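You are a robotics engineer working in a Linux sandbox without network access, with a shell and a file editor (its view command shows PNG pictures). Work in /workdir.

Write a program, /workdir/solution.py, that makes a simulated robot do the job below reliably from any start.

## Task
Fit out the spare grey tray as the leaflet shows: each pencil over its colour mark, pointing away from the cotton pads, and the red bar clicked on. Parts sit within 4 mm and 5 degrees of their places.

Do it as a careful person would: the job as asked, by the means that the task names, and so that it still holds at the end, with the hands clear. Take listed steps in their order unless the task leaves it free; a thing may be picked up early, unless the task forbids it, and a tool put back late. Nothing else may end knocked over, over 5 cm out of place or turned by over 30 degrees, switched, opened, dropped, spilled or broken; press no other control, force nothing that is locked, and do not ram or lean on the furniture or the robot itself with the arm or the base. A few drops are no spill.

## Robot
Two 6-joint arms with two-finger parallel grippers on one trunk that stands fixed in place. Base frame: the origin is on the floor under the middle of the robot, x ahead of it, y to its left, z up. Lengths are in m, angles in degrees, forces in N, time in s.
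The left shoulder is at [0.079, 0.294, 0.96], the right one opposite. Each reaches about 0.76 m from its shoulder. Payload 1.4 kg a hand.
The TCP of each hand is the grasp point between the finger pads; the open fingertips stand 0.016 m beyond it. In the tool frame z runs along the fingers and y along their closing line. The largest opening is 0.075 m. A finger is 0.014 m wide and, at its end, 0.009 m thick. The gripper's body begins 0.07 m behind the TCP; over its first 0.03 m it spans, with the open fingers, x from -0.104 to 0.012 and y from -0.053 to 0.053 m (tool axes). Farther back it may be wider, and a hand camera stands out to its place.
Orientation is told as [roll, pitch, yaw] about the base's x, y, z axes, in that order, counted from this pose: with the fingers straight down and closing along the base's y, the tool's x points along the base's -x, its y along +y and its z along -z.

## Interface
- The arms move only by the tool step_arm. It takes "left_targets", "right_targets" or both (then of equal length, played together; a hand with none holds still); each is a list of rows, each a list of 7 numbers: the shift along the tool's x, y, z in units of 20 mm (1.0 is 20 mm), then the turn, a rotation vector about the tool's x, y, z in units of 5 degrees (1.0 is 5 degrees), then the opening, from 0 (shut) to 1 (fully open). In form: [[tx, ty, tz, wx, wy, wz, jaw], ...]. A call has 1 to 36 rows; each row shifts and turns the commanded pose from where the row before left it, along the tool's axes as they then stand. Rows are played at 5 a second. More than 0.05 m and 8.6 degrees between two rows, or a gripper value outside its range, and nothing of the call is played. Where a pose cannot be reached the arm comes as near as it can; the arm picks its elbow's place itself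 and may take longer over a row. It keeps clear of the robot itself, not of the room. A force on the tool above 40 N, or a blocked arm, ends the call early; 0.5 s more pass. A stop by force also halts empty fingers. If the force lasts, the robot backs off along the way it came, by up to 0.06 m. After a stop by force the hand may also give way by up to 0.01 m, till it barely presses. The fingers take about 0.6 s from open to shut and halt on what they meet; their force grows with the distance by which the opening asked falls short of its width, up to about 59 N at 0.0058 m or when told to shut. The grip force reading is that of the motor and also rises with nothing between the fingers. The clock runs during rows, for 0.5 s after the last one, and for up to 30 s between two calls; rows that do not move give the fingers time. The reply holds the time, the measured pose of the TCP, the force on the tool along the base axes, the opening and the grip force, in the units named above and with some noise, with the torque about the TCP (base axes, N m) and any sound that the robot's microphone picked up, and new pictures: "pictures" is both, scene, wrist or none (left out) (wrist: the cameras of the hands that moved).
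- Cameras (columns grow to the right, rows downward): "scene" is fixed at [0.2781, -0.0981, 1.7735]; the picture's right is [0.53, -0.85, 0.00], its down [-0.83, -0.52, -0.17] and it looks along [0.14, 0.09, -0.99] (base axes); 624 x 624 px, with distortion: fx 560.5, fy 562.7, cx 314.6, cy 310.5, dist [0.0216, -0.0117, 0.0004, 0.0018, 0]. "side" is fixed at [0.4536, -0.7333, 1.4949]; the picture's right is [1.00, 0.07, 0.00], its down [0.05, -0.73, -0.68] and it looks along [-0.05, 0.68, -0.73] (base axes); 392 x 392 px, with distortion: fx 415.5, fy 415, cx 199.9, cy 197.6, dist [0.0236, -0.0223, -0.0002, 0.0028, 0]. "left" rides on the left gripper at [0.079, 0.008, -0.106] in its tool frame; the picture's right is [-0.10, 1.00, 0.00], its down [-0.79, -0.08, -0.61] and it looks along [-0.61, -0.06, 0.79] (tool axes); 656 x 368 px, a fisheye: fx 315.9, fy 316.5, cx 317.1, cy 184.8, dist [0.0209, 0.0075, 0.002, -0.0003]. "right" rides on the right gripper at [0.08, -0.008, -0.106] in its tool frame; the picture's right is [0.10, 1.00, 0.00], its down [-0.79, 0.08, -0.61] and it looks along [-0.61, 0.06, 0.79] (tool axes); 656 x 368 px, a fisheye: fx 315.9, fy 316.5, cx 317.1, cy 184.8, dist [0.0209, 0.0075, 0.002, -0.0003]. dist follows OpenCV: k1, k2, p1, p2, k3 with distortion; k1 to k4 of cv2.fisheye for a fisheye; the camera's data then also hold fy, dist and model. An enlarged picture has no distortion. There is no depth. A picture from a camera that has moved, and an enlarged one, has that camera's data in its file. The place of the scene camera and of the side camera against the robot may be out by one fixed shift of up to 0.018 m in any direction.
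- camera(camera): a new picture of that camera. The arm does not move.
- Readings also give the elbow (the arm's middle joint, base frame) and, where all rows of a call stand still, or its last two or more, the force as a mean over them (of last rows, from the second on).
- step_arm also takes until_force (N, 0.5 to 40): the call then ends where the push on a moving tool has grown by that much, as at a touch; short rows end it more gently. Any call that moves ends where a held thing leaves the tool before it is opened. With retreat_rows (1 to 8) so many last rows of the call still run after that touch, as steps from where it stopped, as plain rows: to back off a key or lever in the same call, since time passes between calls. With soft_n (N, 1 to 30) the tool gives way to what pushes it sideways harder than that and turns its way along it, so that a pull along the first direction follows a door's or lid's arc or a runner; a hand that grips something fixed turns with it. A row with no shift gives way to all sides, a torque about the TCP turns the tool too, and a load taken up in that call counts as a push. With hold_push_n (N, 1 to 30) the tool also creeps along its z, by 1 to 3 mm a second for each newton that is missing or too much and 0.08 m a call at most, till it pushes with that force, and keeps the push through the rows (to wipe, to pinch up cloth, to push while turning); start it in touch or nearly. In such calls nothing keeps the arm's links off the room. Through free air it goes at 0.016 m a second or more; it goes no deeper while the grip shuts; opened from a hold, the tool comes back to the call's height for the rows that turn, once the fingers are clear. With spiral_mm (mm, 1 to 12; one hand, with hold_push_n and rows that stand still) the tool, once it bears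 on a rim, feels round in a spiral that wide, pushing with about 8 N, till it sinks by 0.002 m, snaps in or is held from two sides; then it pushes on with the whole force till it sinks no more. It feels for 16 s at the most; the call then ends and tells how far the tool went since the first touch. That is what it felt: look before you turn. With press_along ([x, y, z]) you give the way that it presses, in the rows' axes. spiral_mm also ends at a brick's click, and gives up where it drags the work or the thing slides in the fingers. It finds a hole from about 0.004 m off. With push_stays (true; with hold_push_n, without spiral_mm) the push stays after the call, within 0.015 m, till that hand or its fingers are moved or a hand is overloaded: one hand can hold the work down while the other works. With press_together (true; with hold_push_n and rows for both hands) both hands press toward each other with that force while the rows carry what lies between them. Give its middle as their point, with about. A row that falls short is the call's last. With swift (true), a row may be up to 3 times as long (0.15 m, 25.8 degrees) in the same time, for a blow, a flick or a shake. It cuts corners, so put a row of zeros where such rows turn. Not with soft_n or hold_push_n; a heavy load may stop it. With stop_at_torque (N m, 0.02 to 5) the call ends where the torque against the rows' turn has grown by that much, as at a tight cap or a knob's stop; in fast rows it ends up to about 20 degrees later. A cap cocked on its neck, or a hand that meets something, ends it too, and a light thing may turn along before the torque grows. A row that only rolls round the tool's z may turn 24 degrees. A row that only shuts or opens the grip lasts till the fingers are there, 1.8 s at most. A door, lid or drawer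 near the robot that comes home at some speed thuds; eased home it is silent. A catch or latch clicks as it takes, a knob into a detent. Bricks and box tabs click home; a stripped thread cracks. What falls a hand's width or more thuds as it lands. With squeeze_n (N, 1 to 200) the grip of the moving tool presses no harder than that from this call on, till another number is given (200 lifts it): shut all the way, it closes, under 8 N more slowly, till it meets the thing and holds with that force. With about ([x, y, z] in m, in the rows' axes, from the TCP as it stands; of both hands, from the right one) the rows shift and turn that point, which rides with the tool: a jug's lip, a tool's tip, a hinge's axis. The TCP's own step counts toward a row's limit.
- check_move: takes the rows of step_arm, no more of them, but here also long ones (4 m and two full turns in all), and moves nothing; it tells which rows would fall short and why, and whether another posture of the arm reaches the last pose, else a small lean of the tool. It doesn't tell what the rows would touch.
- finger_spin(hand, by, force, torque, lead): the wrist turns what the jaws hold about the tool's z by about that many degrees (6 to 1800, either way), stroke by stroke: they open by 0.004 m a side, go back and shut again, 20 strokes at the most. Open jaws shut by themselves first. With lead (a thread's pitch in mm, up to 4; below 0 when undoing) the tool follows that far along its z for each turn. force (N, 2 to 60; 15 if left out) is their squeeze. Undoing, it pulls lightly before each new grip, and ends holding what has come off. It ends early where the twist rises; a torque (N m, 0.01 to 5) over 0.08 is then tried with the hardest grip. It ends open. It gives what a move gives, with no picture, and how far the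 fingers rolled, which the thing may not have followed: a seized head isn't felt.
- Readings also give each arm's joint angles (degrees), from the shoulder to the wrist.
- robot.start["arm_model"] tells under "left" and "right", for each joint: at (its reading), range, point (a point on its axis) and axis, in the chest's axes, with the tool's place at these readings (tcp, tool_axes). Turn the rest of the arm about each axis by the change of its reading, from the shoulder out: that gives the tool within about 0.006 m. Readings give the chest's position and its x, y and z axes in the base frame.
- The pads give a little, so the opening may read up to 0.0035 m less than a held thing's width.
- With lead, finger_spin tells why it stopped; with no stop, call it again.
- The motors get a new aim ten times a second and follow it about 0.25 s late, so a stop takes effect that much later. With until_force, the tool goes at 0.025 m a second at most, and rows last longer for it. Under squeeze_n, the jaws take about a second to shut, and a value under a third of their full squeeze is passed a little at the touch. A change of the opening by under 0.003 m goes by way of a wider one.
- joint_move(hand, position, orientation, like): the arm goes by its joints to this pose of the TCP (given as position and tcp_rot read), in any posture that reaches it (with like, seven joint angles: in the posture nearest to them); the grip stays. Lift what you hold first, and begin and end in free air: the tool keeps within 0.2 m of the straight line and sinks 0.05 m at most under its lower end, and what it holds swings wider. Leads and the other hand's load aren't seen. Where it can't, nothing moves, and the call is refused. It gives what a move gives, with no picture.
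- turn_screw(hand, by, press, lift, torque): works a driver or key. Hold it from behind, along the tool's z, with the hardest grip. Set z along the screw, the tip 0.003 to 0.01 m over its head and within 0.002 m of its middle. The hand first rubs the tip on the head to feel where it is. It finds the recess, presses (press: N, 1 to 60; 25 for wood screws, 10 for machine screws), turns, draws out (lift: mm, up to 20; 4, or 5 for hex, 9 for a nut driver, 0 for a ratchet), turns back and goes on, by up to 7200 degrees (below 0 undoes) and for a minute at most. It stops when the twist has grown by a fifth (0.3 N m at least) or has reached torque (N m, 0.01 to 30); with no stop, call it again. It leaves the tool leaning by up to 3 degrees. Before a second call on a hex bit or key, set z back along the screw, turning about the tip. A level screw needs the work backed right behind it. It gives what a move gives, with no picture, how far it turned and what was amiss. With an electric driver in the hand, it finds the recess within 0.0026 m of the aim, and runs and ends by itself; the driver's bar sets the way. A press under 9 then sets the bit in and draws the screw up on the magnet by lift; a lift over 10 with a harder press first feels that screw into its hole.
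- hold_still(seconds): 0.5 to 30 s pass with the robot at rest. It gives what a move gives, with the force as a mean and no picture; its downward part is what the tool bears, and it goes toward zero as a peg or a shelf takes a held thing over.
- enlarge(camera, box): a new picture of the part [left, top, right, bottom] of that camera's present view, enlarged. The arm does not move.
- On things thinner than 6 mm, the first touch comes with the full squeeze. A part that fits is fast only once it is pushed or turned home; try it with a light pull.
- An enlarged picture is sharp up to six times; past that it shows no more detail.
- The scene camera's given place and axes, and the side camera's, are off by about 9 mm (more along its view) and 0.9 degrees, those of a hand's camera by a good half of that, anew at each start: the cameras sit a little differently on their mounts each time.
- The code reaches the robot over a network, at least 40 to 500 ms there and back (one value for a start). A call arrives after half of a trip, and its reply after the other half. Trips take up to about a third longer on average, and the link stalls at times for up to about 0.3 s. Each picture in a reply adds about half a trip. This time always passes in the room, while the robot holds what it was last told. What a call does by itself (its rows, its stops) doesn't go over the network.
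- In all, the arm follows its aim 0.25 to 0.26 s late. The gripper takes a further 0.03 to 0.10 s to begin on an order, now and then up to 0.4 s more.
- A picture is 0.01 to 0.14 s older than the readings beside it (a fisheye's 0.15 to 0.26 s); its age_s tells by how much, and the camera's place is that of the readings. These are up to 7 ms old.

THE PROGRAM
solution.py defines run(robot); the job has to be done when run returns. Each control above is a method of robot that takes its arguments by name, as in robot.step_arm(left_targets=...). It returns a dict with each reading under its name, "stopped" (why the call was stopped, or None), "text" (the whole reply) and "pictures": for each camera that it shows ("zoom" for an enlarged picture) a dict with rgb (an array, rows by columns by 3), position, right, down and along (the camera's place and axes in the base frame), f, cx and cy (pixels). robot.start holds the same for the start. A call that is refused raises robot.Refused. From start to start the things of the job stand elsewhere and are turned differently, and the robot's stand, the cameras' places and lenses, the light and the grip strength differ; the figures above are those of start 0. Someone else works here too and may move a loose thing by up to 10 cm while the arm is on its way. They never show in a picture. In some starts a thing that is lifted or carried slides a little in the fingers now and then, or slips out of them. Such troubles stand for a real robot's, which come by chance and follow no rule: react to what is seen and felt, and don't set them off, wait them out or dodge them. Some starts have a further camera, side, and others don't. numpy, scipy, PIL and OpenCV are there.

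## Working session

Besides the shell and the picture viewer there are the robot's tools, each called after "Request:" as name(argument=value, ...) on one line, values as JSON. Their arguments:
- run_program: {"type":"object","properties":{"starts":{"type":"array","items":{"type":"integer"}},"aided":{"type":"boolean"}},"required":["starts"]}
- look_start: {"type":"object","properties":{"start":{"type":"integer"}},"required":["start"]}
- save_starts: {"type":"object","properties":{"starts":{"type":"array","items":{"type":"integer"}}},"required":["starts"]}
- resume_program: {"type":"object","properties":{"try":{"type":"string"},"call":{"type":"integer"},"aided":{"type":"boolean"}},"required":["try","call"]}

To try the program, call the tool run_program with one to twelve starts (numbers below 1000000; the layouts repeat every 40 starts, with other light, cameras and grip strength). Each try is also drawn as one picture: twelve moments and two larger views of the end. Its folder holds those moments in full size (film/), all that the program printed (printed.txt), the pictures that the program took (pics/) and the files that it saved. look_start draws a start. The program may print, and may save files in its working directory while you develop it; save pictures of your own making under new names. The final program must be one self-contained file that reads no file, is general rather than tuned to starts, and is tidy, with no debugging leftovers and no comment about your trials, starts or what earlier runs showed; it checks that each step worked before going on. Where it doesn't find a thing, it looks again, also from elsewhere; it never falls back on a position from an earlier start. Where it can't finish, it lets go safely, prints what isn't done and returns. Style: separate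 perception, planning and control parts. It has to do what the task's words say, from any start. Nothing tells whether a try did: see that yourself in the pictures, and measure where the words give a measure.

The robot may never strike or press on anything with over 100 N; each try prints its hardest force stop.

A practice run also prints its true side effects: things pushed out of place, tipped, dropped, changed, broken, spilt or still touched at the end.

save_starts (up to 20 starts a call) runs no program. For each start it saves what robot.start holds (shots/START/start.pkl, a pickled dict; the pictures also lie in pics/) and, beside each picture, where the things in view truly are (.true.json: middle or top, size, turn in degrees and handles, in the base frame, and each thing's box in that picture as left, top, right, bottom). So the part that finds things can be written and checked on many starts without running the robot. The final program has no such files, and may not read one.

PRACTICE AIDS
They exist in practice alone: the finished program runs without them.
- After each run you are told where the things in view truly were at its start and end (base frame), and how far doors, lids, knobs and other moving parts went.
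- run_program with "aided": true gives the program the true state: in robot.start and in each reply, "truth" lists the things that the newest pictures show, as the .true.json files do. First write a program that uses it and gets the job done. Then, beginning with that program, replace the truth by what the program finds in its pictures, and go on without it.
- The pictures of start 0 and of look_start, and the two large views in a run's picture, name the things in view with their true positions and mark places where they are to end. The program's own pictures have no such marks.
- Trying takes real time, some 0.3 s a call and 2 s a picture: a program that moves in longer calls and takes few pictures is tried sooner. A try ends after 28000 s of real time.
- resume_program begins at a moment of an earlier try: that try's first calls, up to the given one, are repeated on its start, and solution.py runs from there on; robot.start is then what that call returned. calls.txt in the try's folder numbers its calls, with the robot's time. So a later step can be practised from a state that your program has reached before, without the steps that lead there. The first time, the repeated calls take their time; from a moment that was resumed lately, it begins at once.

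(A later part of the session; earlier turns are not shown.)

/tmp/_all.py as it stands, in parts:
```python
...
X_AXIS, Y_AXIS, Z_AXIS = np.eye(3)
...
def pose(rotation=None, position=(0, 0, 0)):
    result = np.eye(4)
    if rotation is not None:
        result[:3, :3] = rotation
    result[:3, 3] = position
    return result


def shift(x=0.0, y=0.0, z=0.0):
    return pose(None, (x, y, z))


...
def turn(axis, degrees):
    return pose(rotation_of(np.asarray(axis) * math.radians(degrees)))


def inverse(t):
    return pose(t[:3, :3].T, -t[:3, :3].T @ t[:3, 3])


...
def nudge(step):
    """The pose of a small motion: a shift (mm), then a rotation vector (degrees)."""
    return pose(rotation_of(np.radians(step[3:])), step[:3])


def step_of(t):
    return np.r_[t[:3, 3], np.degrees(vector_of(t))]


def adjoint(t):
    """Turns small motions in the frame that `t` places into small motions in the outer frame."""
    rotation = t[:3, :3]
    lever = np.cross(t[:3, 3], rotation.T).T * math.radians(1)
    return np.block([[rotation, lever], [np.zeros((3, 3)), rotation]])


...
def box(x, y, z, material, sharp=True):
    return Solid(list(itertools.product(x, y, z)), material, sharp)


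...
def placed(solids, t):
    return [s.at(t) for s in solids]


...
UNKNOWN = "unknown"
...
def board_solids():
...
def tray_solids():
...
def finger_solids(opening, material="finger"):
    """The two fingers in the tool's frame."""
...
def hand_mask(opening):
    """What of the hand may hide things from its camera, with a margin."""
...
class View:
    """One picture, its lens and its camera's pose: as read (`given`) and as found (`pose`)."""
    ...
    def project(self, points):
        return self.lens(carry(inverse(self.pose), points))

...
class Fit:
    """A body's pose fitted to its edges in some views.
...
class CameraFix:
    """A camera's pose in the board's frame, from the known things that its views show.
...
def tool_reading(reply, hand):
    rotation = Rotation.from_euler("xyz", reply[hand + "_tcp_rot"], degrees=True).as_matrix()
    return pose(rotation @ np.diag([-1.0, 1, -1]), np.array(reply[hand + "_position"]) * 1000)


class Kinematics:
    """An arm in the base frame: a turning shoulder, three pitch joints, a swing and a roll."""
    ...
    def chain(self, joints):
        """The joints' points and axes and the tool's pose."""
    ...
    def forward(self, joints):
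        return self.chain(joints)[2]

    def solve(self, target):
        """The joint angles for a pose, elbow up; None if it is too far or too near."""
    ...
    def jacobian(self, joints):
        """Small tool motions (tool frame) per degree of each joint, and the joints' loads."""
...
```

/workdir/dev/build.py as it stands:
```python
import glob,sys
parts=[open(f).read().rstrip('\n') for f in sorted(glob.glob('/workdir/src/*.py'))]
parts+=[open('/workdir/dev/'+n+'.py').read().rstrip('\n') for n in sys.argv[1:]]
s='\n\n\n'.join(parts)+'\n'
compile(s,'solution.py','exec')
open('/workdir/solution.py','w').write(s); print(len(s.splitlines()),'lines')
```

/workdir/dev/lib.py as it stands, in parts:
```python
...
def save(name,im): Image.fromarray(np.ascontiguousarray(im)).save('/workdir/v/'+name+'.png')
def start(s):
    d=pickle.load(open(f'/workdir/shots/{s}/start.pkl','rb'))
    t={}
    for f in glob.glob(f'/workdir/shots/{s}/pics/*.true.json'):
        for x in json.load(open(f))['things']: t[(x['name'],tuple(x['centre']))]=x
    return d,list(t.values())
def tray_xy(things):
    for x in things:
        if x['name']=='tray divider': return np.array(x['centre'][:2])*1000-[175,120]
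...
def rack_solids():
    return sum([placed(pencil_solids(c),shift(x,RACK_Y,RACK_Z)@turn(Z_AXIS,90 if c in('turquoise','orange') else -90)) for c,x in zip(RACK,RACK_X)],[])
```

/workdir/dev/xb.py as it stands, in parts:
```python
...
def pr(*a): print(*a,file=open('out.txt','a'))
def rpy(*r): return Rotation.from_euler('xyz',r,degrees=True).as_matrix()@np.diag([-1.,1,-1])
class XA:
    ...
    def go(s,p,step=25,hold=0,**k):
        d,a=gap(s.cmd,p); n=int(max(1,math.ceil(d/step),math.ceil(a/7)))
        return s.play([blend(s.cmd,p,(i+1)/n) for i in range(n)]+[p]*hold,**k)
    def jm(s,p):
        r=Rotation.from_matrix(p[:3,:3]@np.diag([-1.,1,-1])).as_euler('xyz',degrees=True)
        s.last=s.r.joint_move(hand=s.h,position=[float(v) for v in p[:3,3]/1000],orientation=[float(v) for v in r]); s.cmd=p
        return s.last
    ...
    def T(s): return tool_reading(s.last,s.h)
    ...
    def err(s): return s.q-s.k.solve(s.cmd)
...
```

View /workdir/v/a.png

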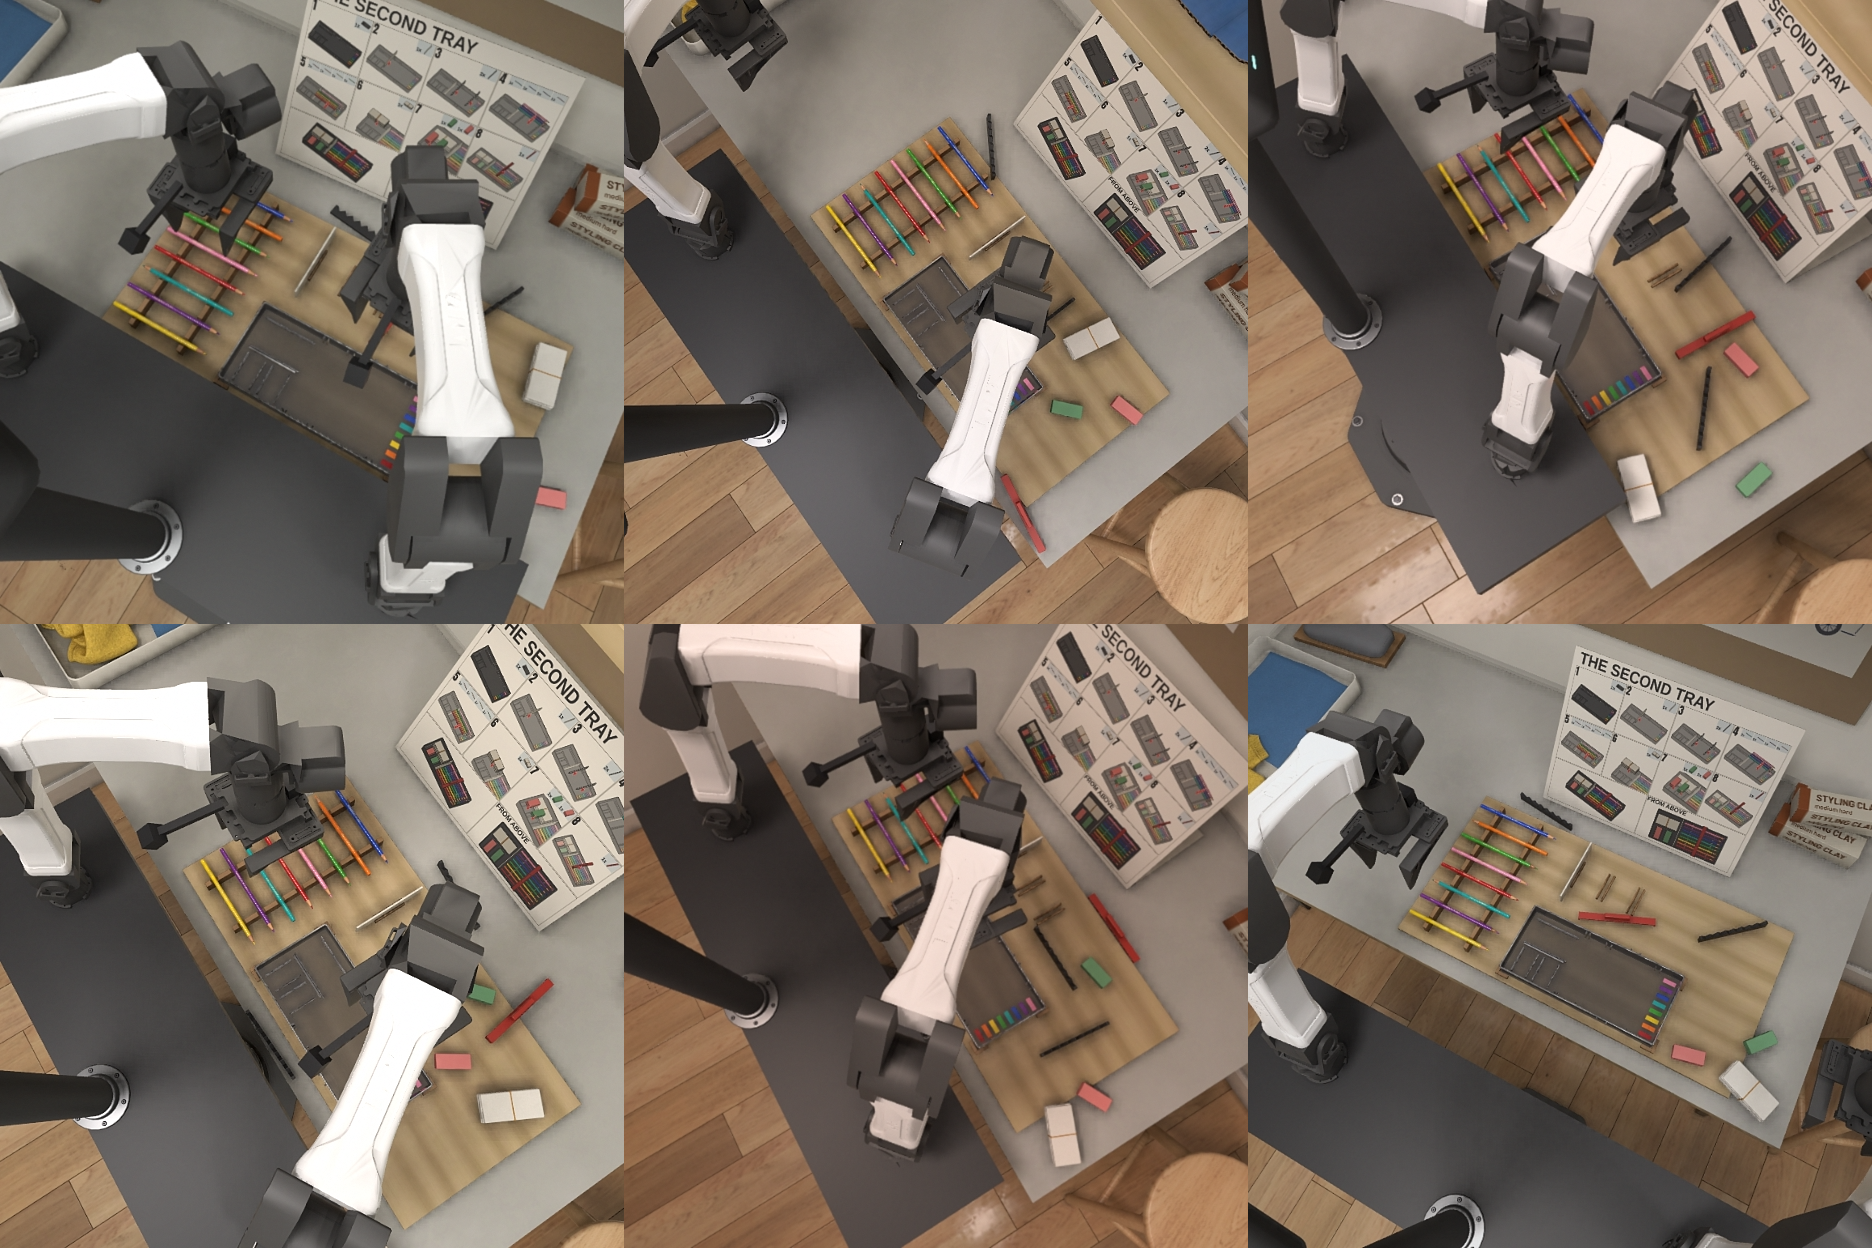

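```bash
cd /workdir && cat > dev/t14.py <<'E'
exec(open('/workdir/dev/lib.py').read())
s=int(sys.argv[1])
S=board_solids()+tray_solids()+rack_solids()
st,log=pickle.load(open(f'runs/008_start{s}/log.pkl','rb'))
O=np.r_[tray_xy(st['truth']),748]
out=[];ims=[]
for h in('left','right'):
    # mount
    vs=[];
    for tag,hh,P,r in log:
        if hh==h and len(vs)<6:
            v=View(r['pictures'][h]); v.pose=inverse(tool_reading(r,h))@v.given; vs.append(v)
    back=[box((-3000,3000),(-3000,3000),(300,310),'backdrop',False),box((-310,-300),(-3000,3000),(-3000,3000),'backdrop',False),box((-104,14),(-80,80),(-110,-54),UNKNOWN,False)]
    fs=[Fit([v],finger_solids(75),np.eye(4),np.diag([4,4,4,1,1,1]),back,35) for v in vs]
    for f in fs: print(step_of(f.pose),'%.2f'%f.share)
    f=Fit(vs,finger_solids(75),max(fs,key=lambda f:f.share).pose,np.diag([4,4,4,1,1,1]),back,6); print('mount',step_of(f.pose),f.share)
    mount=inverse(f.pose)@vs[0].pose
    riders=placed(hand_mask(75),inverse(mount))
    corr=np.eye(4); E=[]
    for tag,hh,P,r in log:
        if hh!=h: continue
        v=View(r['pictures'][h]); g=shift(*-O)@v.given; best=None; t=time.time()
        for k in range(25):
            rng=np.random.default_rng(k)
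            f=CameraFix([v],S,g@corr@nudge(rng.normal(size=6)*[4,4,4,2,2,2]*(k>0)),np.diag([8,8,8,3,3,3])**2,riders,25)
            if best is None or f.count>best.count: best=f
            if f.share>.6: break
        f=CameraFix([v],S,best.pose,np.diag([8,8,8,3,3,3])**2,riders,6)
        e=step_of(inverse(g)@f.pose)
        print(h,tag,k,'%.2f'%f.share,f.count,e,np.sqrt(np.diag(np.linalg.inv(f.information+1e-4*np.eye(6)))),'%.1f'%(time.time()-t))
        if f.share>.5:
            E.append(e); corr=nudge(np.mean(E,0))
            out.append(dict(h=h,tag=tag,P=P,given=g,cam=f.pose,info=f.information,mount=mount,O=O,reply={k:x for k,x in r.items() if k!='pictures'}))
pickle.dump(({k:x for k,x in st.items() if k!='pictures'},out),open(f'/tmp/fix{s}.pkl','wb'))
E
(OMP_NUM_THREADS=1 python dev/t14.py 3 > /tmp/o3.txt &  OMP_NUM_THREADS=1 python dev/t14.py 8 > /tmp/o8.txt; wait); cut -c1-125 /tmp/o3.txt; grep mount /tmp/o8.txt; awk '$3>0' /tmp/o8.txt | grep -v '^\[' | cut -c1-125
```

```text
[-0.26 -3.06 -0.57 -0.08  0.54  0.09] 0.91
[ 0.89 -3.16 -0.4  -0.1   0.61  0.09] 0.94
[-0.81 -2.73 -0.46 -0.11  0.58  0.12] 0.86
[ 0.14 -3.44 -0.32 -0.09  0.57  0.14] 0.98
[ 0.85 -3.01 -0.75 -0.06  0.6   0.14] 0.87
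[-0.09 -3.3  -0.77 -0.05  0.59  0.09] 0.89
mount [ 0.31 -3.25 -0.78 -0.4   0.63  0.13] 0.7292929292929293
left w 0 0.81 667 [ 6.17 -0.62  0.49 -0.21 -0.11  0.61] [0.47 0.63 0.22 0.13 0.07 0.03] 1.4
left w 0 0.82 518 [ 5.23  0.75 -0.2  -0.08 -0.84  0.38] [0.46 0.56 0.22 0.14 0.09 0.06] 1.6
left w 0 0.69 253 [ 3.3  -0.18  0.6   0.13 -0.4   1.11] [0.74 1.38 0.67 0.32 0.15 0.09] 1.0
left w 0 0.84 572 [ 7.64 -0.29  1.69 -0.46 -0.02  0.68] [0.39 0.44 0.21 0.11 0.06 0.03] 1.3
left w 0 0.79 376 [ 7.98 -1.71  4.53 -0.8  -0.15  1.24] [0.46 0.58 0.29 0.13 0.08 0.05] 1.0
left w 0 0.84 569 [ 4.76 -0.76 -0.08 -0.5  -0.78  0.32] [0.53 0.56 0.28 0.12 0.1  0.06] 1.1
left w 0 0.87 715 [ 3.77 -1.81  0.09 -0.55 -0.76  0.32] [0.31 0.35 0.24 0.08 0.05 0.04] 1.5
left w 0 0.82 425 [ 6.82 -1.43 -0.52 -0.5  -0.42  0.41] [0.5  0.93 0.38 0.22 0.09 0.05] 1.3
left w 0 0.78 448 [ 6.47  0.29  1.87 -0.35 -0.29  0.63] [0.62 0.66 0.4  0.13 0.12 0.07] 1.0
left w 0 0.82 400 [ 5.26 -0.1   1.35 -0.57 -0.46  0.86] [0.47 0.7  0.34 0.16 0.1  0.06] 1.0
left w 0 0.83 539 [ 4.86  1.89  1.09  0.3  -0.38  0.33] [0.4  0.54 0.2  0.14 0.09 0.06] 1.6
left w 0 0.86 580 [ 5.63 -0.87  0.29 -0.35 -0.55  0.34] [0.42 0.67 0.26 0.15 0.08 0.04] 1.2
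left w 0 0.79 510 [ 6.55 -0.44  1.85 -0.41 -0.26  0.82] [0.52 0.52 0.39 0.09 0.1  0.07] 1.4
left w 0 0.80 393 [ 6.16 -0.18  1.15 -0.55 -0.69  0.58] [0.58 0.58 0.32 0.13 0.12 0.07] 1.0
left w 0 0.72 214 [ 3.52 -0.82  1.65 -0.04 -0.48  1.04] [0.77 1.07 0.76 0.27 0.17 0.1 ] 1.0
left w 0 0.89 456 [ 4.26 -0.57  0.15 -0.22 -0.73  0.78] [0.77 1.14 0.48 0.26 0.16 0.1 ] 1.5
left w 0 0.86 508 [ 4.72  1.55  0.41  0.01 -0.36  0.42] [0.4  0.45 0.22 0.11 0.1  0.07] 1.2
left w 0 0.83 531 [ 7.   -0.13  2.13 -0.65 -0.01  0.63] [0.45 0.49 0.2  0.12 0.06 0.03] 1.5
left w 0 0.66 392 [ 8.61 -0.68  1.95 -0.41 -0.36  1.17] [0.51 0.27 0.17 0.07 0.08 0.04] 1.5
left w 0 0.87 470 [ 4.52 -1.52 -0.61 -0.42 -0.46  0.64] [0.34 0.73 0.23 0.19 0.06 0.04] 1.1
left w 0 0.85 432 [ 4.86  0.5   3.06 -0.58 -0.3   0.35] [0.49 0.45 0.22 0.12 0.1  0.07] 1.3
left w 0 0.86 423 [ 7.54 -3.87  1.39 -0.16  0.29  0.84] [0.5  0.75 0.28 0.2  0.1  0.06] 1.0
left w 0 0.84 525 [ 5.31 -2.6  -0.98 -0.11 -0.51  1.17] [0.44 0.45 0.2  0.11 0.07 0.03] 1.0
left b 0 0.84 543 [ 7.67 -0.36  2.21 -0.35  0.1   0.71] [0.44 0.37 0.18 0.1  0.07 0.02] 1.1
left b 0 0.82 532 [ 6.63 -2.58  1.59 -0.14  0.16  1.19] [0.42 0.35 0.17 0.1  0.06 0.02] 1.2
left b 0 0.82 528 [ 7.48 -0.75  2.31 -0.22  0.24  0.74] [0.41 0.37 0.17 0.1  0.06 0.02] 1.1
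left b 0 0.83 538 [ 6.31 -1.4   1.44 -0.44 -0.03  1.06] [0.44 0.39 0.18 0.11 0.07 0.03] 1.2
left b 0 0.81 523 [ 7.57 -0.45  1.53 -0.27  0.21  0.72] [0.44 0.39 0.18 0.11 0.07 0.03] 1.3
left b 0 0.82 518 [ 6.39 -2.06  2.13 -0.36  0.02  1.09] [0.42 0.36 0.17 0.1  0.06 0.02] 1.2
[ 4.74  0.83 -6.9  -0.21  0.73  0.22] 0.89
[ 5.    0.5  -6.35 -0.2   0.73  0.25] 0.90
[ 5.15  1.21 -6.36 -0.21  0.72  0.11] 0.95
[ 5.59  0.55 -6.32 -0.07  0.76  0.21] 0.90
[ 4.95  0.99 -6.67 -0.2   0.71  0.2 ] 0.93
[ 4.75  1.72 -6.46 -0.15  0.75  0.19] 1.00
mount [ 5.23  1.02 -6.79  0.09  0.8   0.29] 0.6802325581395349
right w 0 0.79 512 [-4.94  5.02 11.77  1.3  -2.28 -1.26] [0.51 0.62 0.35 0.13 0.08 0.04] 1.5
right w 0 0.83 261 [-3.65 -0.24  7.77  2.56 -0.48 -0.02] [0.67 1.17 0.39 0.27 0.11 0.06] 0.9
right w 0 0.73 440 [-8.48 -1.21 17.16  0.11 -1.87 -2.95] [0.49 0.32 0.18 0.09 0.08 0.03] 1.4
right w 0 0.81 177 [-6.42  2.88  6.43  2.15  0.46  0.51] [1.35 2.22 0.43 0.54 0.29 0.15] 1.6
right w 0 0.76 242 [-1.77  2.62 10.07  1.31 -2.   -1.42] [0.31 0.72 0.43 0.2  0.08 0.09] 0.8
right w 0 0.84 201 [ 0.61  3.58  8.49  0.96 -1.59 -1.07] [0.56 1.05 0.64 0.28 0.11 0.13] 0.8
right w 0 0.73 226 [-2.23 -6.25  5.39  1.95  1.92  1.24] [0.53 0.84 0.3  0.19 0.13 0.14] 1.6
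right w 0 0.82 172 [-0.26  3.89  8.91  1.22 -1.46 -1.04] [0.7  1.09 0.68 0.33 0.16 0.16] 0.9
right w 0 0.78 257 [-4.76  2.43  5.48  1.78 -0.26  0.62] [0.62 0.75 0.47 0.17 0.11 0.07] 1.1
right w 0 0.92 245 [-5.73 -0.87  5.19  1.99  0.35  0.92] [0.41 0.71 0.5  0.19 0.13 0.13] 1.3
right w 0 0.94 220 [-5.97 -3.32  4.53  2.21  0.93  0.95] [0.8  1.13 0.54 0.3  0.19 0.11] 1.0
right w 0 0.69 79 [-2.06  0.37  8.2  -0.98 -1.97 -1.83] [5.4  7.04 4.59 1.44 0.96 0.22] 2.4
right w 0 0.76 228 [-11.39  -3.64   9.29   2.53  -0.29  -1.46] [0.69 1.04 0.33 0.19 0.15 0.12] 1.0
right w 0 0.85 456 [-3.07  2.34 15.56 -0.48 -2.8  -2.09] [0.51 0.6  0.21 0.17 0.08 0.03] 1.1
right w 0 0.88 473 [-8.66  2.86 11.6   1.92 -1.92 -1.29] [0.42 1.07 0.31 0.24 0.08 0.04] 1.1
right w 0 0.88 612 [-9.43  3.49 15.11  0.88 -2.77 -1.71] [0.48 0.53 0.18 0.15 0.08 0.03] 1.5
right w 0 0.86 165 [-3.59  3.21  7.21  1.65  0.81  1.07] [1.2  1.54 0.67 0.37 0.21 0.11] 0.9
right w 0 0.85 297 [-6.97  2.82  5.93  2.49 -0.09  0.35] [0.58 1.52 0.39 0.41 0.14 0.15] 1.2
right w 0 0.86 166 [-5.69  1.15 10.41  1.82  2.24  0.93] [1.9  1.76 0.46 0.39 0.37 0.14] 1.0
right w 0 0.73 241 [-6.86 -7.28  3.14  2.34  0.71  0.91] [0.68 0.95 0.52 0.26 0.15 0.15] 1.6
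right w 0 0.95 272 [-7.28 -3.82  6.12  2.4   0.83 -0.29] [0.61 1.04 0.45 0.3  0.17 0.11] 1.0
right w 0 0.89 349 [-6.31  1.72  6.55  2.35 -0.76 -0.69] [0.52 1.11 0.34 0.27 0.11 0.11] 1.1
right w 0 0.80 521 [-7.82  3.3  13.34  1.26 -2.49 -1.64] [0.44 0.44 0.17 0.11 0.07 0.03] 1.5
right b 0 0.83 496 [-6.66  5.14 12.83  1.03 -2.45 -1.35] [0.39 0.4  0.18 0.11 0.06 0.03] 1.3
right b 0 0.83 498 [-6.2   0.87 12.68  1.32 -2.74 -1.97] [0.36 0.4  0.17 0.12 0.06 0.03] 1.1
right b 0 0.81 501 [-6.51  4.4  13.66  1.25 -2.68 -1.42] [0.36 0.39 0.16 0.11 0.06 0.02] 1.5
right b 0 0.83 502 [-5.66  3.65 12.21  0.99 -2.44 -1.73] [0.39 0.39 0.17 0.11 0.06 0.03] 1.1
right b 0 0.81 492 [-7.    4.36 12.76  1.28 -2.69 -1.4 ] [0.4  0.39 0.17 0.11 0.06 0.03] 1.4
right b 0 0.81 483 [-5.38  3.05 12.91  1.02 -2.46 -1.74] [0.38 0.37 0.16 0.11 0.06 0.03] 1.1
mount [-3.14  1.27  4.36 -0.05  0.46  0.06] 0.5487804878048781
mount [-1.81 -4.27  2.54  0.48  0.93 -0.04] 0.6867469879518072
mount [-3.14  1.27  4.36 -0.05  0.46  0.06] 0.5487804878048781
left w 24 0.55 371 [-5.93 -2.2  -1.69 -2.55  0.82 -1.17] [0.76 0.7  0.68 0.12 0.14 0.08] 35.6
right w 24 0.58 59 [14.16 -0.59 -7.81 -1.91 -0.79  1.26] [22.95  4.62 12.69  0.59  3.78  1.21] 27.9
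```

```bash
cd /workdir && cat > dev/t15.py <<'E'
exec(open('/workdir/dev/lib.py').read())
for s in (3,8):
  st,out=pickle.load(open(f'/tmp/fix{s}.pkl','rb'))
  for h in('left','right'):
    K=Kinematics(st,h); D=[o for o in out if o['h']==h and np.sqrt(np.diag(np.linalg.inv(o['info']+1e-4*np.eye(6))))[:3].max()<1.6]
    prev=None
    for o in D:
        o['T']=tool_reading(o['reply'],h); o['q']=K.solve(o['T']); o['J'],o['tau']=K.jacobian(o['q'])
        o['e']=step_of(inverse(o['given'])@o['cam']); o['M']=inverse(shift(*-o['O'])@o['T'])@o['given']
        o['A']=adjoint(inverse(o['M'])); o['lag']=K.solve(o['P'])-o['q'] if o['tag']=='w' else o['P']*.4
    B=[o for o in D if o['tag']=='b']; m=np.mean([o['e'] for o in B],0)
    print(s,h,len(D),'loads',B[0]['tau'])
    for o in B: print(o['P'],np.linalg.solve(o['A']@o['J'],o['e']-m))
    def design(o,use):
        H=[];S=[];AJ=o['A']@o['J']
        H.append(np.eye(6));S+=[5,5,5,.6,.6,.6]
        if 'base' in use: H.append(adjoint(inverse(o['given']))@adjoint(shift(*(K.points[0]-o['O']))));S+=[3,3,3,.5,.5,.5]
        if 'off' in use: H.append(AJ);S+=[1.5]*6
        if 'load' in use: H.append(AJ*o['tau']);S+=[.1,.2,.3,.6,1,1]
        if 'back' in use: H.append(AJ*np.tanh(o['lag']/.1));S+=[.3]*6
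        if 'lsign' in use: H.append(AJ*np.tanh(o['tau']/.05));S+=[.3]*6
        if 'gain' in use: H.append(AJ*np.radians(o['q']-K.ZERO));S+=[1]*6
        if 'h1' in use: H+=[AJ*np.sin(np.radians(o['q'])),AJ*np.cos(np.radians(o['q']))];S+=[1]*12
        if 'geo' in use:
            pts,ax,tl=K.chain(o['q'])
            for j in range(1,6):
                qq=o['q'].copy(); qq[j:]=K.ZERO[j:]; F=K.forward(qq)@inverse(K.tool)@shift(*K.points[j])
                H.append(adjoint(inverse(o['given'])@shift(*-o['O'])@F)); S+=[1,1,1,.3,.3,.3]
        return np.hstack(H),np.array(S,float)
    for use in ('off','off load','off load back','off load back base','off load back base lsign','off load back base gain','off load back base h1','off load back base geo'):
        Hs=[design(o,use)[0]*design(o,use)[1] for o in D]; S=design(D[0],use)[1]
        Ws=[np.linalg.inv(np.linalg.inv(o['info']+1e-4*np.eye(6))+np.diag([.2,.2,.2,.05,.05,.05])**2) for o in D]
        N=sum(H.T@W@H for H,W in zip(Hs,Ws))+np.eye(len(S)); b=sum(H.T@W@o['e'] for H,W,o in zip(Hs,Ws,D))
        x=np.linalg.solve(N,b)
        R=np.array([np.linalg.inv(o['A'])@(o['e']-H@np.linalg.solve(N-H.T@W@H,b-H.T@W@o['e'])) for H,W,o in zip(Hs,Ws,D)])
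        print('%-28s'%use,np.sqrt((R**2).mean(0)))
        if use=='off load back base': print((x*S).reshape(-1,6))
E
python dev/t15.py
```

```text
3 left 29 loads [0.   8.53 4.39 0.18 0.02 0.  ]
[1. 1. 1. 1. 1. 1.] [-0.21 -0.07  0.01 -0.07 -0.08 -0.06]
[-1. -1. -1. -1. -1. -1.] [0.21 0.1  0.07 0.08 0.07 0.02]
[ 1. -1.  1. -1.  1. -1.] [-0.18  0.04 -0.02  0.03 -0.05  0.04]
[-1.  1. -1.  1. -1.  1.] [ 0.18 -0.04 -0.08 -0.01  0.06 -0.03]
[ 1.  1. -1. -1.  1. -1.] [-0.17 -0.12  0.02  0.1  -0.06  0.05]
[-1. -1.  1.  1. -1.  1.] [ 0.17  0.08  0.01 -0.13  0.06 -0.02]
off                          [1.17 1.72 1.1  0.4  0.25 0.24]
off load                     [1.12 1.72 1.13 0.39 0.25 0.23]
off load back                [1.03 1.82 1.18 0.41 0.25 0.21]
off load back base           [0.77 0.94 0.48 0.12 0.15 0.17]
[[ 2.52  0.51  0.85 -0.32 -0.04  0.04]
 [ 2.94  1.36 -0.23 -0.03 -1.38 -0.01]
 [ 0.06  0.43  0.31 -0.32 -0.35 -0.6 ]
 [ 0.    0.05  0.13  0.14  0.84  0.37]
 [-0.14 -0.09 -0.04 -0.05 -0.05 -0.04]]
off load back base lsign     [0.73 0.94 0.46 0.11 0.16 0.17]
off load back base gain      [0.77 0.92 0.51 0.11 0.14 0.16]
off load back base h1        [0.76 0.98 0.5  0.12 0.15 0.16]
off load back base geo       [0.76 0.87 0.48 0.14 0.14 0.16]
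3 right 26 loads [ 0.   10.28  4.65  0.16  0.03  0.  ]
[1. 1. 1. 1. 1. 1.] [-0.19 -0.14 -0.04 -0.08 -0.1  -0.06]
[-1. -1. -1. -1. -1. -1.] [ 0.26  0.04  0.38 -0.04  0.13  0.06]
[ 1. -1.  1. -1.  1. -1.] [-0.18  0.12 -0.14  0.06 -0.09  0.03]
[-1.  1. -1.  1. -1.  1.] [ 0.13 -0.03 -0.16  0.06  0.09 -0.06]
[ 1.  1. -1. -1.  1. -1.] [-0.18 -0.1   0.11  0.06 -0.12  0.05]
[-1. -1.  1.  1. -1.  1.] [ 0.16  0.1  -0.15 -0.05  0.08 -0.03]
off                          [2.78 2.32 1.34 0.33 0.41 0.24]
off load                     [2.58 2.27 1.4  0.4  0.4  0.24]
off load back                [2.71 2.09 1.41 0.4  0.36 0.21]
off load back base           [1.21 0.76 0.62 0.12 0.17 0.16]
[[-0.88 -0.35  8.88 -0.55 -0.29 -0.18]
 [11.42  0.19 -4.73 -0.16 -0.58  0.01]
 [ 0.05 -1.25  0.8   2.91  0.14  0.33]
 [ 0.    0.14 -0.16  1.25  1.05  0.55]
 [-0.14 -0.13 -0.07 -0.12 -0.07 -0.06]]
off load back base lsign     [1.21 0.76 0.62 0.13 0.18 0.16]
off load back base gain      [1.14 0.69 0.62 0.14 0.17 0.17]
off load back base h1        [1.16 0.76 0.62 0.14 0.17 0.17]
off load back base geo       [1.17 0.68 0.69 0.13 0.18 0.17]
8 left 29 loads [ 0.    8.52  4.34  0.15  0.04 -0.  ]
[1. 1. 1. 1. 1. 1.] [-0.21  0.08 -0.34  0.11 -0.11 -0.04]
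[-1. -1. -1. -1. -1. -1.] [ 0.19  0.15 -0.01  0.08  0.11  0.15]
[ 1. -1.  1. -1.  1. -1.] [-0.11  0.16 -0.02  0.14 -0.05  0.17]
[-1.  1. -1.  1. -1.  1.] [ 0.11 -0.56  0.4  -0.51  0.02 -0.48]
[ 1.  1. -1. -1.  1. -1.] [-0.14  0.08 -0.06  0.22 -0.06  0.14]
[-1. -1.  1.  1. -1.  1.] [ 0.16  0.1   0.03 -0.04  0.09  0.06]
off                          [1.5  1.61 1.17 0.45 0.42 0.28]
off load                     [1.39 1.61 1.08 0.42 0.42 0.27]
off load back                [1.37 1.69 1.11 0.43 0.41 0.25]
off load back base           [1.41 1.7  0.8  0.29 0.35 0.24]
[[-1.96 -0.34 -5.98 -0.1   0.13 -0.26]
 [ 0.53 -0.52 -0.31 -0.21 -1.03 -0.05]
 [ 0.47  0.89 -0.78 -0.5   2.25  1.61]
 [ 0.    0.01  0.16  0.59  1.63  0.12]
 [-0.09 -0.1  -0.07 -0.04 -0.04 -0.05]]
off load back base lsign     [1.42 1.69 0.82 0.29 0.35 0.24]
off load back base gain      [1.42 1.75 0.83 0.29 0.36 0.24]
off load back base h1        [1.43 1.79 0.81 0.29 0.37 0.25]
off load back base geo       [1.45 1.91 0.86 0.3  0.36 0.26]
8 right 25 loads [ 0.    8.45  4.38  0.18  0.03 -0.  ]
[1. 1. 1. 1. 1. 1.] [-0.18 -0.05 -0.09  0.   -0.09 -0.05]
[-1. -1. -1. -1. -1. -1.] [0.13 0.22 0.08 0.11 0.04 0.  ]
[ 1. -1.  1. -1.  1. -1.] [-0.11  0.    0.    0.02 -0.03  0.09]
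[-1.  1. -1.  1. -1.  1.] [ 0.16 -0.13  0.07 -0.06  0.05 -0.05]
[ 1.  1. -1. -1.  1. -1.] [-0.15 -0.02 -0.11  0.08 -0.05  0.06]
[-1. -1.  1.  1. -1.  1.] [ 0.14 -0.02  0.05 -0.15  0.07 -0.06]
off                          [1.08 1.04 1.52 0.48 0.28 0.23]
off load                     [1.   0.92 1.5  0.4  0.2  0.22]
off load back                [0.89 1.06 1.57 0.41 0.2  0.12]
off load back base           [0.65 0.47 0.62 0.13 0.21 0.12]
[[ 3.34 -0.61 -2.45 -0.59  0.14  0.24]
 [-4.66  1.08 -0.23 -0.17 -1.16  0.03]
 [ 0.24  0.39  0.47 -1.5   0.63  0.87]
 [ 0.    0.05 -0.11  0.87  0.43 -0.7 ]
 [-0.16 -0.08 -0.06 -0.04 -0.08 -0.07]]
off load back base lsign     [0.84 0.48 0.62 0.13 0.18 0.11]
off load back base gain      [0.61 0.49 0.64 0.11 0.21 0.13]
off load back base h1        [0.63 0.51 0.65 0.11 0.2  0.15]
off load back base geo       [0.65 0.57 0.62 0.14 0.21 0.14]
```

```bash
cd /workdir && cat > dev/x3.py <<'E'
def run(robot):
    log=[]
    O=[np.array(t['centre'][:2])*1000-[175,120] for t in robot.start['truth'] if t['name']=='tray divider']
    A={h:XA(robot,h) for h in('left','right')}
    park={h:pose(rpy(0,0,0),(200,s*560,1000)) for h,s in(('left',1),('right',-1))}
    for h in A: A[h].jm(park[h])
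    r=robot.camera(camera='scene'); log.append(('scene',None,None,r))
    O=[np.array(t['centre'][:2])*1000-[175,120] for t in r['truth'] if t['name']=='tray divider'][0]
    v=View(r['pictures']['scene'])
    for x,y in ((80,-270),(80,0),(80,270),(260,-200),(260,200)):
        c=v.project(np.array([O[0]+x,O[1]+y,748.])); c=np.clip(c,115,509)
        log.append(('sz',None,None,robot.enlarge(camera='scene',box=[int(k) for k in np.r_[c-115,c+115]])))
    pickle.dump((robot.start,log),open('log.pkl','wb'))
    if abs(O[0]-256)<2 and O[1]<-100:
        a=A['right']
        def row(a,P):
            d=step_of(inverse(a.cmd)@P); return [[float(v) for v in np.r_[d[:3]/20,d[3:]/5,1]]]
        a.go(pose(rpy(0,0,0),(300,-100,880)))
        for x in (260,230,200,170,140):
            for z in (780,830,880):
                r=robot.check_move(right_targets=row(a,pose(rpy(0,0,0),(x,-100,z)))); pr(x,z,r['text'][:300],[k for k in r][:6])
        b=A['left']
        PA=pose(turn(X_AXIS,45)[:3,:3]@rpy(0,0,0),(440,-10,900)); PB=pose(turn(X_AXIS,-45)[:3,:3]@rpy(0,0,0),(400,10,900))
        a.jaw=.25; a.go(PA,hold=2,pictures='both'); pr(a.err(),a.last['text'])
        b.jaw=.4; b.go(PB@shift(0,0,-80),hold=2,pictures='both'); pr(b.err(),b.last['text'][:100])
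        r=robot.check_move(left_targets=row(b,PB)); pr(r['text'])
        b.go(PB,step=10,hold=2,pictures='both'); pr(b.err(),b.last['text'])
        robot.camera(camera='right')
E
python dev/build.py xb x3; python - <<'E'
exec(open('/workdir/dev/lib.py').read())
for s in range(20):
    d,T=start(s); print(s,tray_xy(T), 'side' in d['pictures'], d['pictures']['scene']['position'])
E
```

```text
734 lines
0 [356. -95.] True [ 0.28 -0.1   1.77]
1 [406. -45.] True [ 0.27 -0.18  1.76]
2 [256. -95.] True [ 0.03 -0.2   1.74]
3 [306.  55.] True [ 0.24 -0.01  1.79]
4 [306.  55.] True [0.24 0.02 1.79]
5 [356. -95.] True [ 0.27 -0.11  1.81]
6 [306. -95.] True [ 0.2  -0.15  1.85]
7 [ 256. -145.] True [-0.   -0.49  2.05]
8 [256.   5.] True [ 0.15 -0.05  1.78]
9 [356.   5.] True [ 0.25 -0.21  1.73]
10 [406. -45.] True [0.14 0.25 2.15]
11 [406.  55.] True [0.17 0.18 1.81]
12 [356. -45.] True [ 0.23 -0.07  1.76]
13 [306. -95.] True [ 0.21 -0.17  1.76]
14 [256. -45.] True [ 0.05 -0.09  1.75]
15 [406. -95.] True [ 0.3  -0.13  1.83]
16 [406.   5.] True [ 0.12 -0.12  1.74]
17 [306. -95.] True [ 0.15 -0.27  1.77]
18 [356. -45.] True [0.21 0.17 1.82]
19 [306. -95.] True [ 0.06 -0.36  2.08]
```

Request:
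run_program(starts=[7,2,10,17], aided=true)

```text
start 7: the program ran to its end; ended at 23 s after 29 calls; force stops 0; side effects: none; picture: runs/009_start7/film.png
truly, at the start (base frame, m): tray divider middle [0.431, -0.025, 0.761], turned -90.0 degrees; pencil rest middle [0.495, -0.174, 0.757], turned 102.0 degrees; pencil rest middle [0.355, -0.375, 0.757], turned -42.0 degrees; carmine studio pencil middle [0.322, 0.13, 0.767], turned -90.0 degrees; tangerine studio pencil middle [0.436, 0.13, 0.767], turned 90.0 degrees; lemon studio pencil middle [0.208, 0.13, 0.767], turned -90.0 degrees; leaf studio pencil middle [0.398, 0.13, 0.767], turned -90.0 degrees; turquoise studio pencil middle [0.284, 0.13, 0.767], turned 90.0 degrees; cobalt studio pencil middle [0.474, 0.13, 0.767], turned -90.0 degrees; plum studio pencil middle [0.246, 0.13, 0.767], turned -90.0 degrees; blush studio pencil middle [0.36, 0.13, 0.767], turned -90.0 degrees; banded cotton pad bundle middle [0.198, -0.424, 0.76], turned 73.0 degrees; pink block eraser middle [0.451, -0.342, 0.755], turned -171.0 degrees; green block eraser middle [0.358, -0.506, 0.747], turned -81.0 degrees; clip bar middle [0.442, -0.285, 0.758], turned 87.0 degrees; spare grey tray middle [0.256, -0.145, 0.763], turned -90.0 degrees
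truly, at the end (base frame, m): tray divider middle [0.431, -0.025, 0.761], turned -90.0 degrees; pencil rest middle [0.495, -0.174, 0.757], turned 102.0 degrees; pencil rest middle [0.355, -0.375, 0.757], turned -42.0 degrees; carmine studio pencil middle [0.322, 0.13, 0.767], turned -90.0 degrees; tangerine studio pencil middle [0.436, 0.13, 0.767], turned 90.0 degrees; lemon studio pencil middle [0.208, 0.13, 0.767], turned -90.0 degrees; leaf studio pencil middle [0.398, 0.13, 0.767], turned -90.0 degrees; turquoise studio pencil middle [0.284, 0.13, 0.767], turned 90.0 degrees; cobalt studio pencil middle [0.474, 0.13, 0.767], turned -90.0 degrees; plum studio pencil middle [0.246, 0.13, 0.767], turned -90.0 degrees; blush studio pencil middle [0.36, 0.13, 0.767], turned -90.0 degrees; banded cotton pad bundle middle [0.198, -0.424, 0.76], turned 73.0 degrees; pink block eraser middle [0.451, -0.342, 0.755], turned -171.0 degrees; green block eraser middle [0.358, -0.506, 0.747], turned -81.0 degrees; clip bar middle [0.442, -0.285, 0.758], turned 87.0 degrees; pencil project board middle [0.341, -0.11, 0.754], turned -90.0 degrees

start 2: the program ran to its end; ended at 4 s after 8 calls; force stops 0; side effects: none; picture: runs/009_start2/film.png
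truly, at the start (base frame, m): tray divider middle [0.431, 0.025, 0.761], turned -90.0 degrees; pencil rest middle [0.53, -0.014, 0.743], turned 167.0 degrees; pencil rest middle [0.496, -0.258, 0.757], turned 63.0 degrees; carmine studio pencil middle [0.322, 0.18, 0.767], turned -90.0 degrees; tangerine studio pencil middle [0.436, 0.18, 0.767], turned 90.0 degrees; lemon studio pencil middle [0.208, 0.18, 0.767], turned -90.0 degrees; leaf studio pencil middle [0.398, 0.18, 0.767], turned -90.0 degrees; turquoise studio pencil middle [0.284, 0.18, 0.767], turned 90.0 degrees; cobalt studio pencil middle [0.474, 0.18, 0.767], turned -90.0 degrees; plum studio pencil middle [0.246, 0.18, 0.767], turned -90.0 degrees; blush studio pencil middle [0.36, 0.18, 0.767], turned -90.0 degrees; banded cotton pad bundle middle [0.438, -0.375, 0.76], turned 9.0 degrees; pink block eraser middle [0.275, -0.448, 0.747], turned -162.0 degrees; green block eraser middle [0.29, -0.29, 0.755], turned -133.0 degrees; clip bar middle [0.425, -0.131, 0.759], turned 82.0 degrees; spare grey tray middle [0.256, -0.095, 0.763], turned -90.0 degrees
truly, at the end (base frame, m): tray divider middle [0.431, 0.025, 0.761], turned -90.0 degrees; pencil rest middle [0.53, -0.014, 0.743], turned 167.0 degrees; pencil rest middle [0.496, -0.258, 0.757], turned 63.0 degrees; carmine studio pencil middle [0.322, 0.18, 0.767], turned -90.0 degrees; tangerine studio pencil middle [0.436, 0.18, 0.767], turned 90.0 degrees; lemon studio pencil middle [0.208, 0.18, 0.767], turned -90.0 degrees; leaf studio pencil middle [0.398, 0.18, 0.767], turned -90.0 degrees; turquoise studio pencil middle [0.284, 0.18, 0.767], turned 90.0 degrees; cobalt studio pencil middle [0.474, 0.18, 0.767], turned -90.0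 degrees; plum studio pencil middle [0.246, 0.18, 0.767], turned -90.0 degrees; blush studio pencil middle [0.36, 0.18, 0.767], turned -90.0 degrees; banded cotton pad bundle middle [0.438, -0.375, 0.76], turned 9.0 degrees; pink block eraser middle [0.275, -0.448, 0.747], turned -162.0 degrees; green block eraser middle [0.29, -0.29, 0.755], turned -133.0 degrees; clip bar middle [0.425, -0.131, 0.759], turned 82.0 degrees; white wash basket middle [0.406, 0.82, 0.762], turned -90.0 degrees

start 10: the program ran to its end; ended at 3 s after 8 calls; force stops 0; side effects: none; picture: runs/009_start10/film.png
truly, at the start (base frame, m): tray divider middle [0.581, 0.075, 0.761], turned -90.0 degrees; pencil rest middle [0.574, -0.168, 0.757], turned 75.0 degrees; pencil rest middle [0.587, -0.263, 0.757], turned -31.0 degrees; carmine studio pencil middle [0.472, 0.23, 0.767], turned -90.0 degrees; tangerine studio pencil middle [0.586, 0.23, 0.767], turned 90.0 degrees; lemon studio pencil middle [0.358, 0.23, 0.767], turned -90.0 degrees; leaf studio pencil middle [0.548, 0.23, 0.767], turned -90.0 degrees; turquoise studio pencil middle [0.434, 0.23, 0.767], turned 90.0 degrees; cobalt studio pencil middle [0.624, 0.23, 0.767], turned -90.0 degrees; plum studio pencil middle [0.396, 0.23, 0.767], turned -90.0 degrees; blush studio pencil middle [0.51, 0.23, 0.767], turned -90.0 degrees; banded cotton pad bundle middle [0.346, -0.288, 0.76], turned -145.0 degrees; pink block eraser middle [0.501, -0.389, 0.747], turned 110.0 degrees; green block eraser middle [0.417, -0.416, 0.747], turned 84.0 degrees; clip bar middle [0.694, -0.038, 0.751], turned -169.0 degrees; spare grey tray middle [0.406, -0.045, 0.763], turned -90.0 degrees
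truly, at the end (base frame, m): tray divider middle [0.581, 0.075, 0.761], turned -90.0 degrees; pencil rest middle [0.574, -0.168, 0.757], turned 75.0 degrees; pencil rest middle [0.587, -0.263, 0.757], turned -31.0 degrees; carmine studio pencil middle [0.472, 0.23, 0.767], turned -90.0 degrees; tangerine studio pencil middle [0.586, 0.23, 0.767], turned 90.0 degrees; lemon studio pencil middle [0.358, 0.23, 0.767], turned -90.0 degrees; leaf studio pencil middle [0.548, 0.23, 0.767], turned -90.0 degrees; turquoise studio pencil middle [0.434, 0.23, 0.767], turned 90.0 degrees; cobalt studio pencil middle [0.624, 0.23, 0.767], turned -90.0 degrees; plum studio pencil middle [0.396, 0.23, 0.767], turned -90.0 degrees; blush studio pencil middle [0.51, 0.23, 0.767], turned -90.0 degrees; banded cotton pad bundle middle [0.346, -0.288, 0.76], turned -145.0 degrees; pink block eraser middle [0.501, -0.389, 0.747], turned 110.0 degrees; green block eraser middle [0.417, -0.416, 0.747], turned 84.0 degrees; clip bar middle [0.694, -0.038, 0.751], turned -169.0 degrees

start 17: the program ran to its end; ended at 5 s after 8 calls; force stops 0; side effects: none; picture: runs/009_start17/film.png
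truly, at the start (base frame, m): tray divider middle [0.481, 0.025, 0.761], turned -90.0 degrees; pencil rest middle [0.442, -0.181, 0.757], turned 179.0 degrees; pencil rest middle [0.391, -0.319, 0.757], turned 84.0 degrees; carmine studio pencil middle [0.372, 0.18, 0.767], turned -90.0 degrees; tangerine studio pencil middle [0.486, 0.18, 0.767], turned 90.0 degrees; lemon studio pencil middle [0.258, 0.18, 0.767], turned -90.0 degrees; leaf studio pencil middle [0.448, 0.18, 0.767], turned -90.0 degrees; turquoise studio pencil middle [0.334, 0.18, 0.767], turned 90.0 degrees; cobalt studio pencil middle [0.524, 0.18, 0.767], turned -90.0 degrees; plum studio pencil middle [0.296, 0.18, 0.767], turned -90.0 degrees; blush studio pencil middle [0.41, 0.18, 0.767], turned -90.0 degrees; banded cotton pad bundle middle [0.285, -0.438, 0.757], turned -113.0 degrees; pink block eraser middle [0.366, -0.416, 0.753], turned 28.0 degrees; green block eraser middle [0.491, -0.241, 0.755], turned -171.0 degrees; clip bar middle [0.569, -0.187, 0.751], turned 180.0 degrees; spare grey tray middle [0.306, -0.095, 0.763], turned -90.0 degrees
truly, at the end (base frame, m): tray divider middle [0.481, 0.025, 0.761], turned -90.0 degrees; pencil rest middle [0.442, -0.181, 0.757], turned 179.0 degrees; pencil rest middle [0.391, -0.319, 0.757], turned 84.0 degrees; carmine studio pencil middle [0.372, 0.18, 0.767], turned -90.0 degrees; tangerine studio pencil middle [0.486, 0.18, 0.767], turned 90.0 degrees; lemon studio pencil middle [0.258, 0.18, 0.767], turned -90.0 degrees; leaf studio pencil middle [0.448, 0.18, 0.767], turned -90.0 degrees; turquoise studio pencil middle [0.334, 0.18, 0.767], turned 90.0 degrees; cobalt studio pencil middle [0.524, 0.18, 0.767], turned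 -90.0 degrees; plum studio pencil middle [0.296, 0.18, 0.767], turned -90.0 degrees; blush studio pencil middle [0.41, 0.18, 0.767], turned -90.0 degrees; banded cotton pad bundle middle [0.285, -0.438, 0.757], turned -113.0 degrees; pink block eraser middle [0.366, -0.416, 0.753], turned 28.0 degrees; green block eraser middle [0.491, -0.241, 0.755], turned -171.0 degrees; clip bar middle [0.569, -0.187, 0.751], turned 180.0 degrees; white wash basket middle [0.456, 0.82, 0.762], turned -90.0 degrees
```

```bash
cd /workdir; cat runs/009_start7/out.txt | cut -c1-330 | grep -v -e wrist_ -e chest -e elbow -e grip_; ls runs/009_start7/pics
```

```text
260 780 every row is in reach ['stopped', 'text', 'every row is in reach', 'truth', 'pictures']
260 830 every row is in reach ['stopped', 'text', 'every row is in reach', 'truth', 'pictures']
260 880 every row is in reach ['stopped', 'text', 'every row is in reach', 'truth', 'pictures']
230 780 every row is in reach ['stopped', 'text', 'every row is in reach', 'truth', 'pictures']
230 830 every row is in reach ['stopped', 'text', 'every row is in reach', 'truth', 'pictures']
230 880 every row is in reach ['stopped', 'text', 'every row is in reach', 'truth', 'pictures']
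200 780 every row is in reach ['stopped', 'text', 'every row is in reach', 'truth', 'pictures']
200 830 every row is in reach ['stopped', 'text', 'every row is in reach', 'truth', 'pictures']
200 880 every row is in reach ['stopped', 'text', 'every row is in reach', 'truth', 'pictures']
170 780 every row is in reach ['stopped', 'text', 'every row is in reach', 'truth', 'pictures']
170 830 right hand would fall short: row 1 (row 1: the arm would meet the robot's body; short by 0.005 m and 0.0 degrees; no clear posture reaches the last pose from here) ['stopped', 'text', 'right hand would fall short', 'truth', 'pictures']
170 880 every row is in reach ['stopped', 'text', 'every row is in reach', 'truth', 'pictures']
140 780 right hand would fall short: row 1 (row 1: the arm would meet the robot's body; short by 0.039 m and 0.0 degrees; no clear posture reaches the last pose from here) ['stopped', 'text', 'right hand would fall short', 'truth', 'pictures']
140 830 right hand would fall short: row 1 (row 1: the arm would meet the robot's body; short by 0.034 m and 0.0 degrees; no clear posture reaches the last pose from here) ['stopped', 'text', 'right hand would fall short', 'truth', 'pictures']
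140 880 every row is in reach ['stopped', 'text', 'every row is in reach', 'truth', 'pictures']
[ 0.21 -1.38  1.11  0.09  0.77 -0.22] time_s: 14.1
left_position: [0.2015, 0.5641, 0.9968]
left_tcp_rot: [0.4, 0.6, 0.0]
left_mean force: [1.25, 1.3, 0.76]
left_opening: 0.075
left_joint angles: [-54.5, 11.2, 0.0, 88.6, 80.3, 90.7, -54.5]
right_position: [0.4364, -0.0114, 0.9036]
right_tcp_rot: [44.4, -0.6, 0.1]
right_mean force: [-2.84, -0.56, -0.02]
right_opening: 0.0182
right_joint angles: [22.4, 38.9, 0.0, 81.8, 38.5, 49.9, 29.6]
right joints allow a turn about the tool's z of: [90.0, -150.0]
[-0.28 -0.32  0.53  0.14  0.44 -0.29] time_s: 19.7
left_position: [0.3991, 0.0699, 0.9552]
left_tcp_rot: [-44.5, 0.0, 0.2]
every row is in reach
[-0.37 -0.84 -0.72  0.69 -0.76 -0.26] time_s: 22.6
left_position: [0.4026, 0.0104, 0.9104]
left_tcp_rot: [-46.0, -0.7, -0.1]
left_mean force: [0.53, 0.71, 1.89]
left_opening: 0.0304
left_joint angles: [23.8, 31.3, 0.0, 93.7, 31.9, 49.1, 32.2]
right_position: [0.4373, -0.012, 0.9034]
right_tcp_rot: [44.3, -0.6, 0.0]
right_mean force: [-1.55, -1.14, -0.66]
right_opening: 0.0181
right_joint angles: [22.2, 39.0, 0.0, 81.7, 38.5, 49.9, 29.6]
left joints allow a turn about the tool's z of: [150.0, -80.0]
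000_left.json
000_left.png
000_right.json
000_right.png
000_scene.json
000_scene.png
000_side.json
000_side.png
003_scene.json
003_scene.png
004_zoom.json
004_zoom.png
005_zoom.json
005_zoom.png
006_zoom.json
006_zoom.png
007_zoom.json
007_zoom.png
008_zoom.json
008_zoom.png
026_right.json
026_right.png
026_scene.json
026_scene.png
027_left.json
027_left.png
027_scene.json
027_scene.png
029_left.json
029_left.png
029_scene.json
029_scene.png
030_right.json
030_right.png
```

```bash
cd /workdir && cat > dev/tl.py <<'E'
import sys,numpy as np
from PIL import Image
n=int(sys.argv[1]); ims=[np.array(Image.open(f).convert('RGB')) for f in sys.argv[2:]]
h=max(i.shape[0] for i in ims);w=max(i.shape[1] for i in ims)
ims=[np.pad(i,((0,h-i.shape[0]),(0,w-i.shape[1]),(0,0))) for i in ims]
while len(ims)%n: ims.append(np.zeros_like(ims[0]))
Image.fromarray(np.vstack([np.hstack(ims[i:i+n]) for i in range(0,len(ims),n)])).save('/workdir/v/a.png')
E
cd runs/009_start7/pics; python ../../../dev/tl.py 2 029_scene.png 003_scene.png 029_left.png 030_right.png
```

```text
(no output)
```

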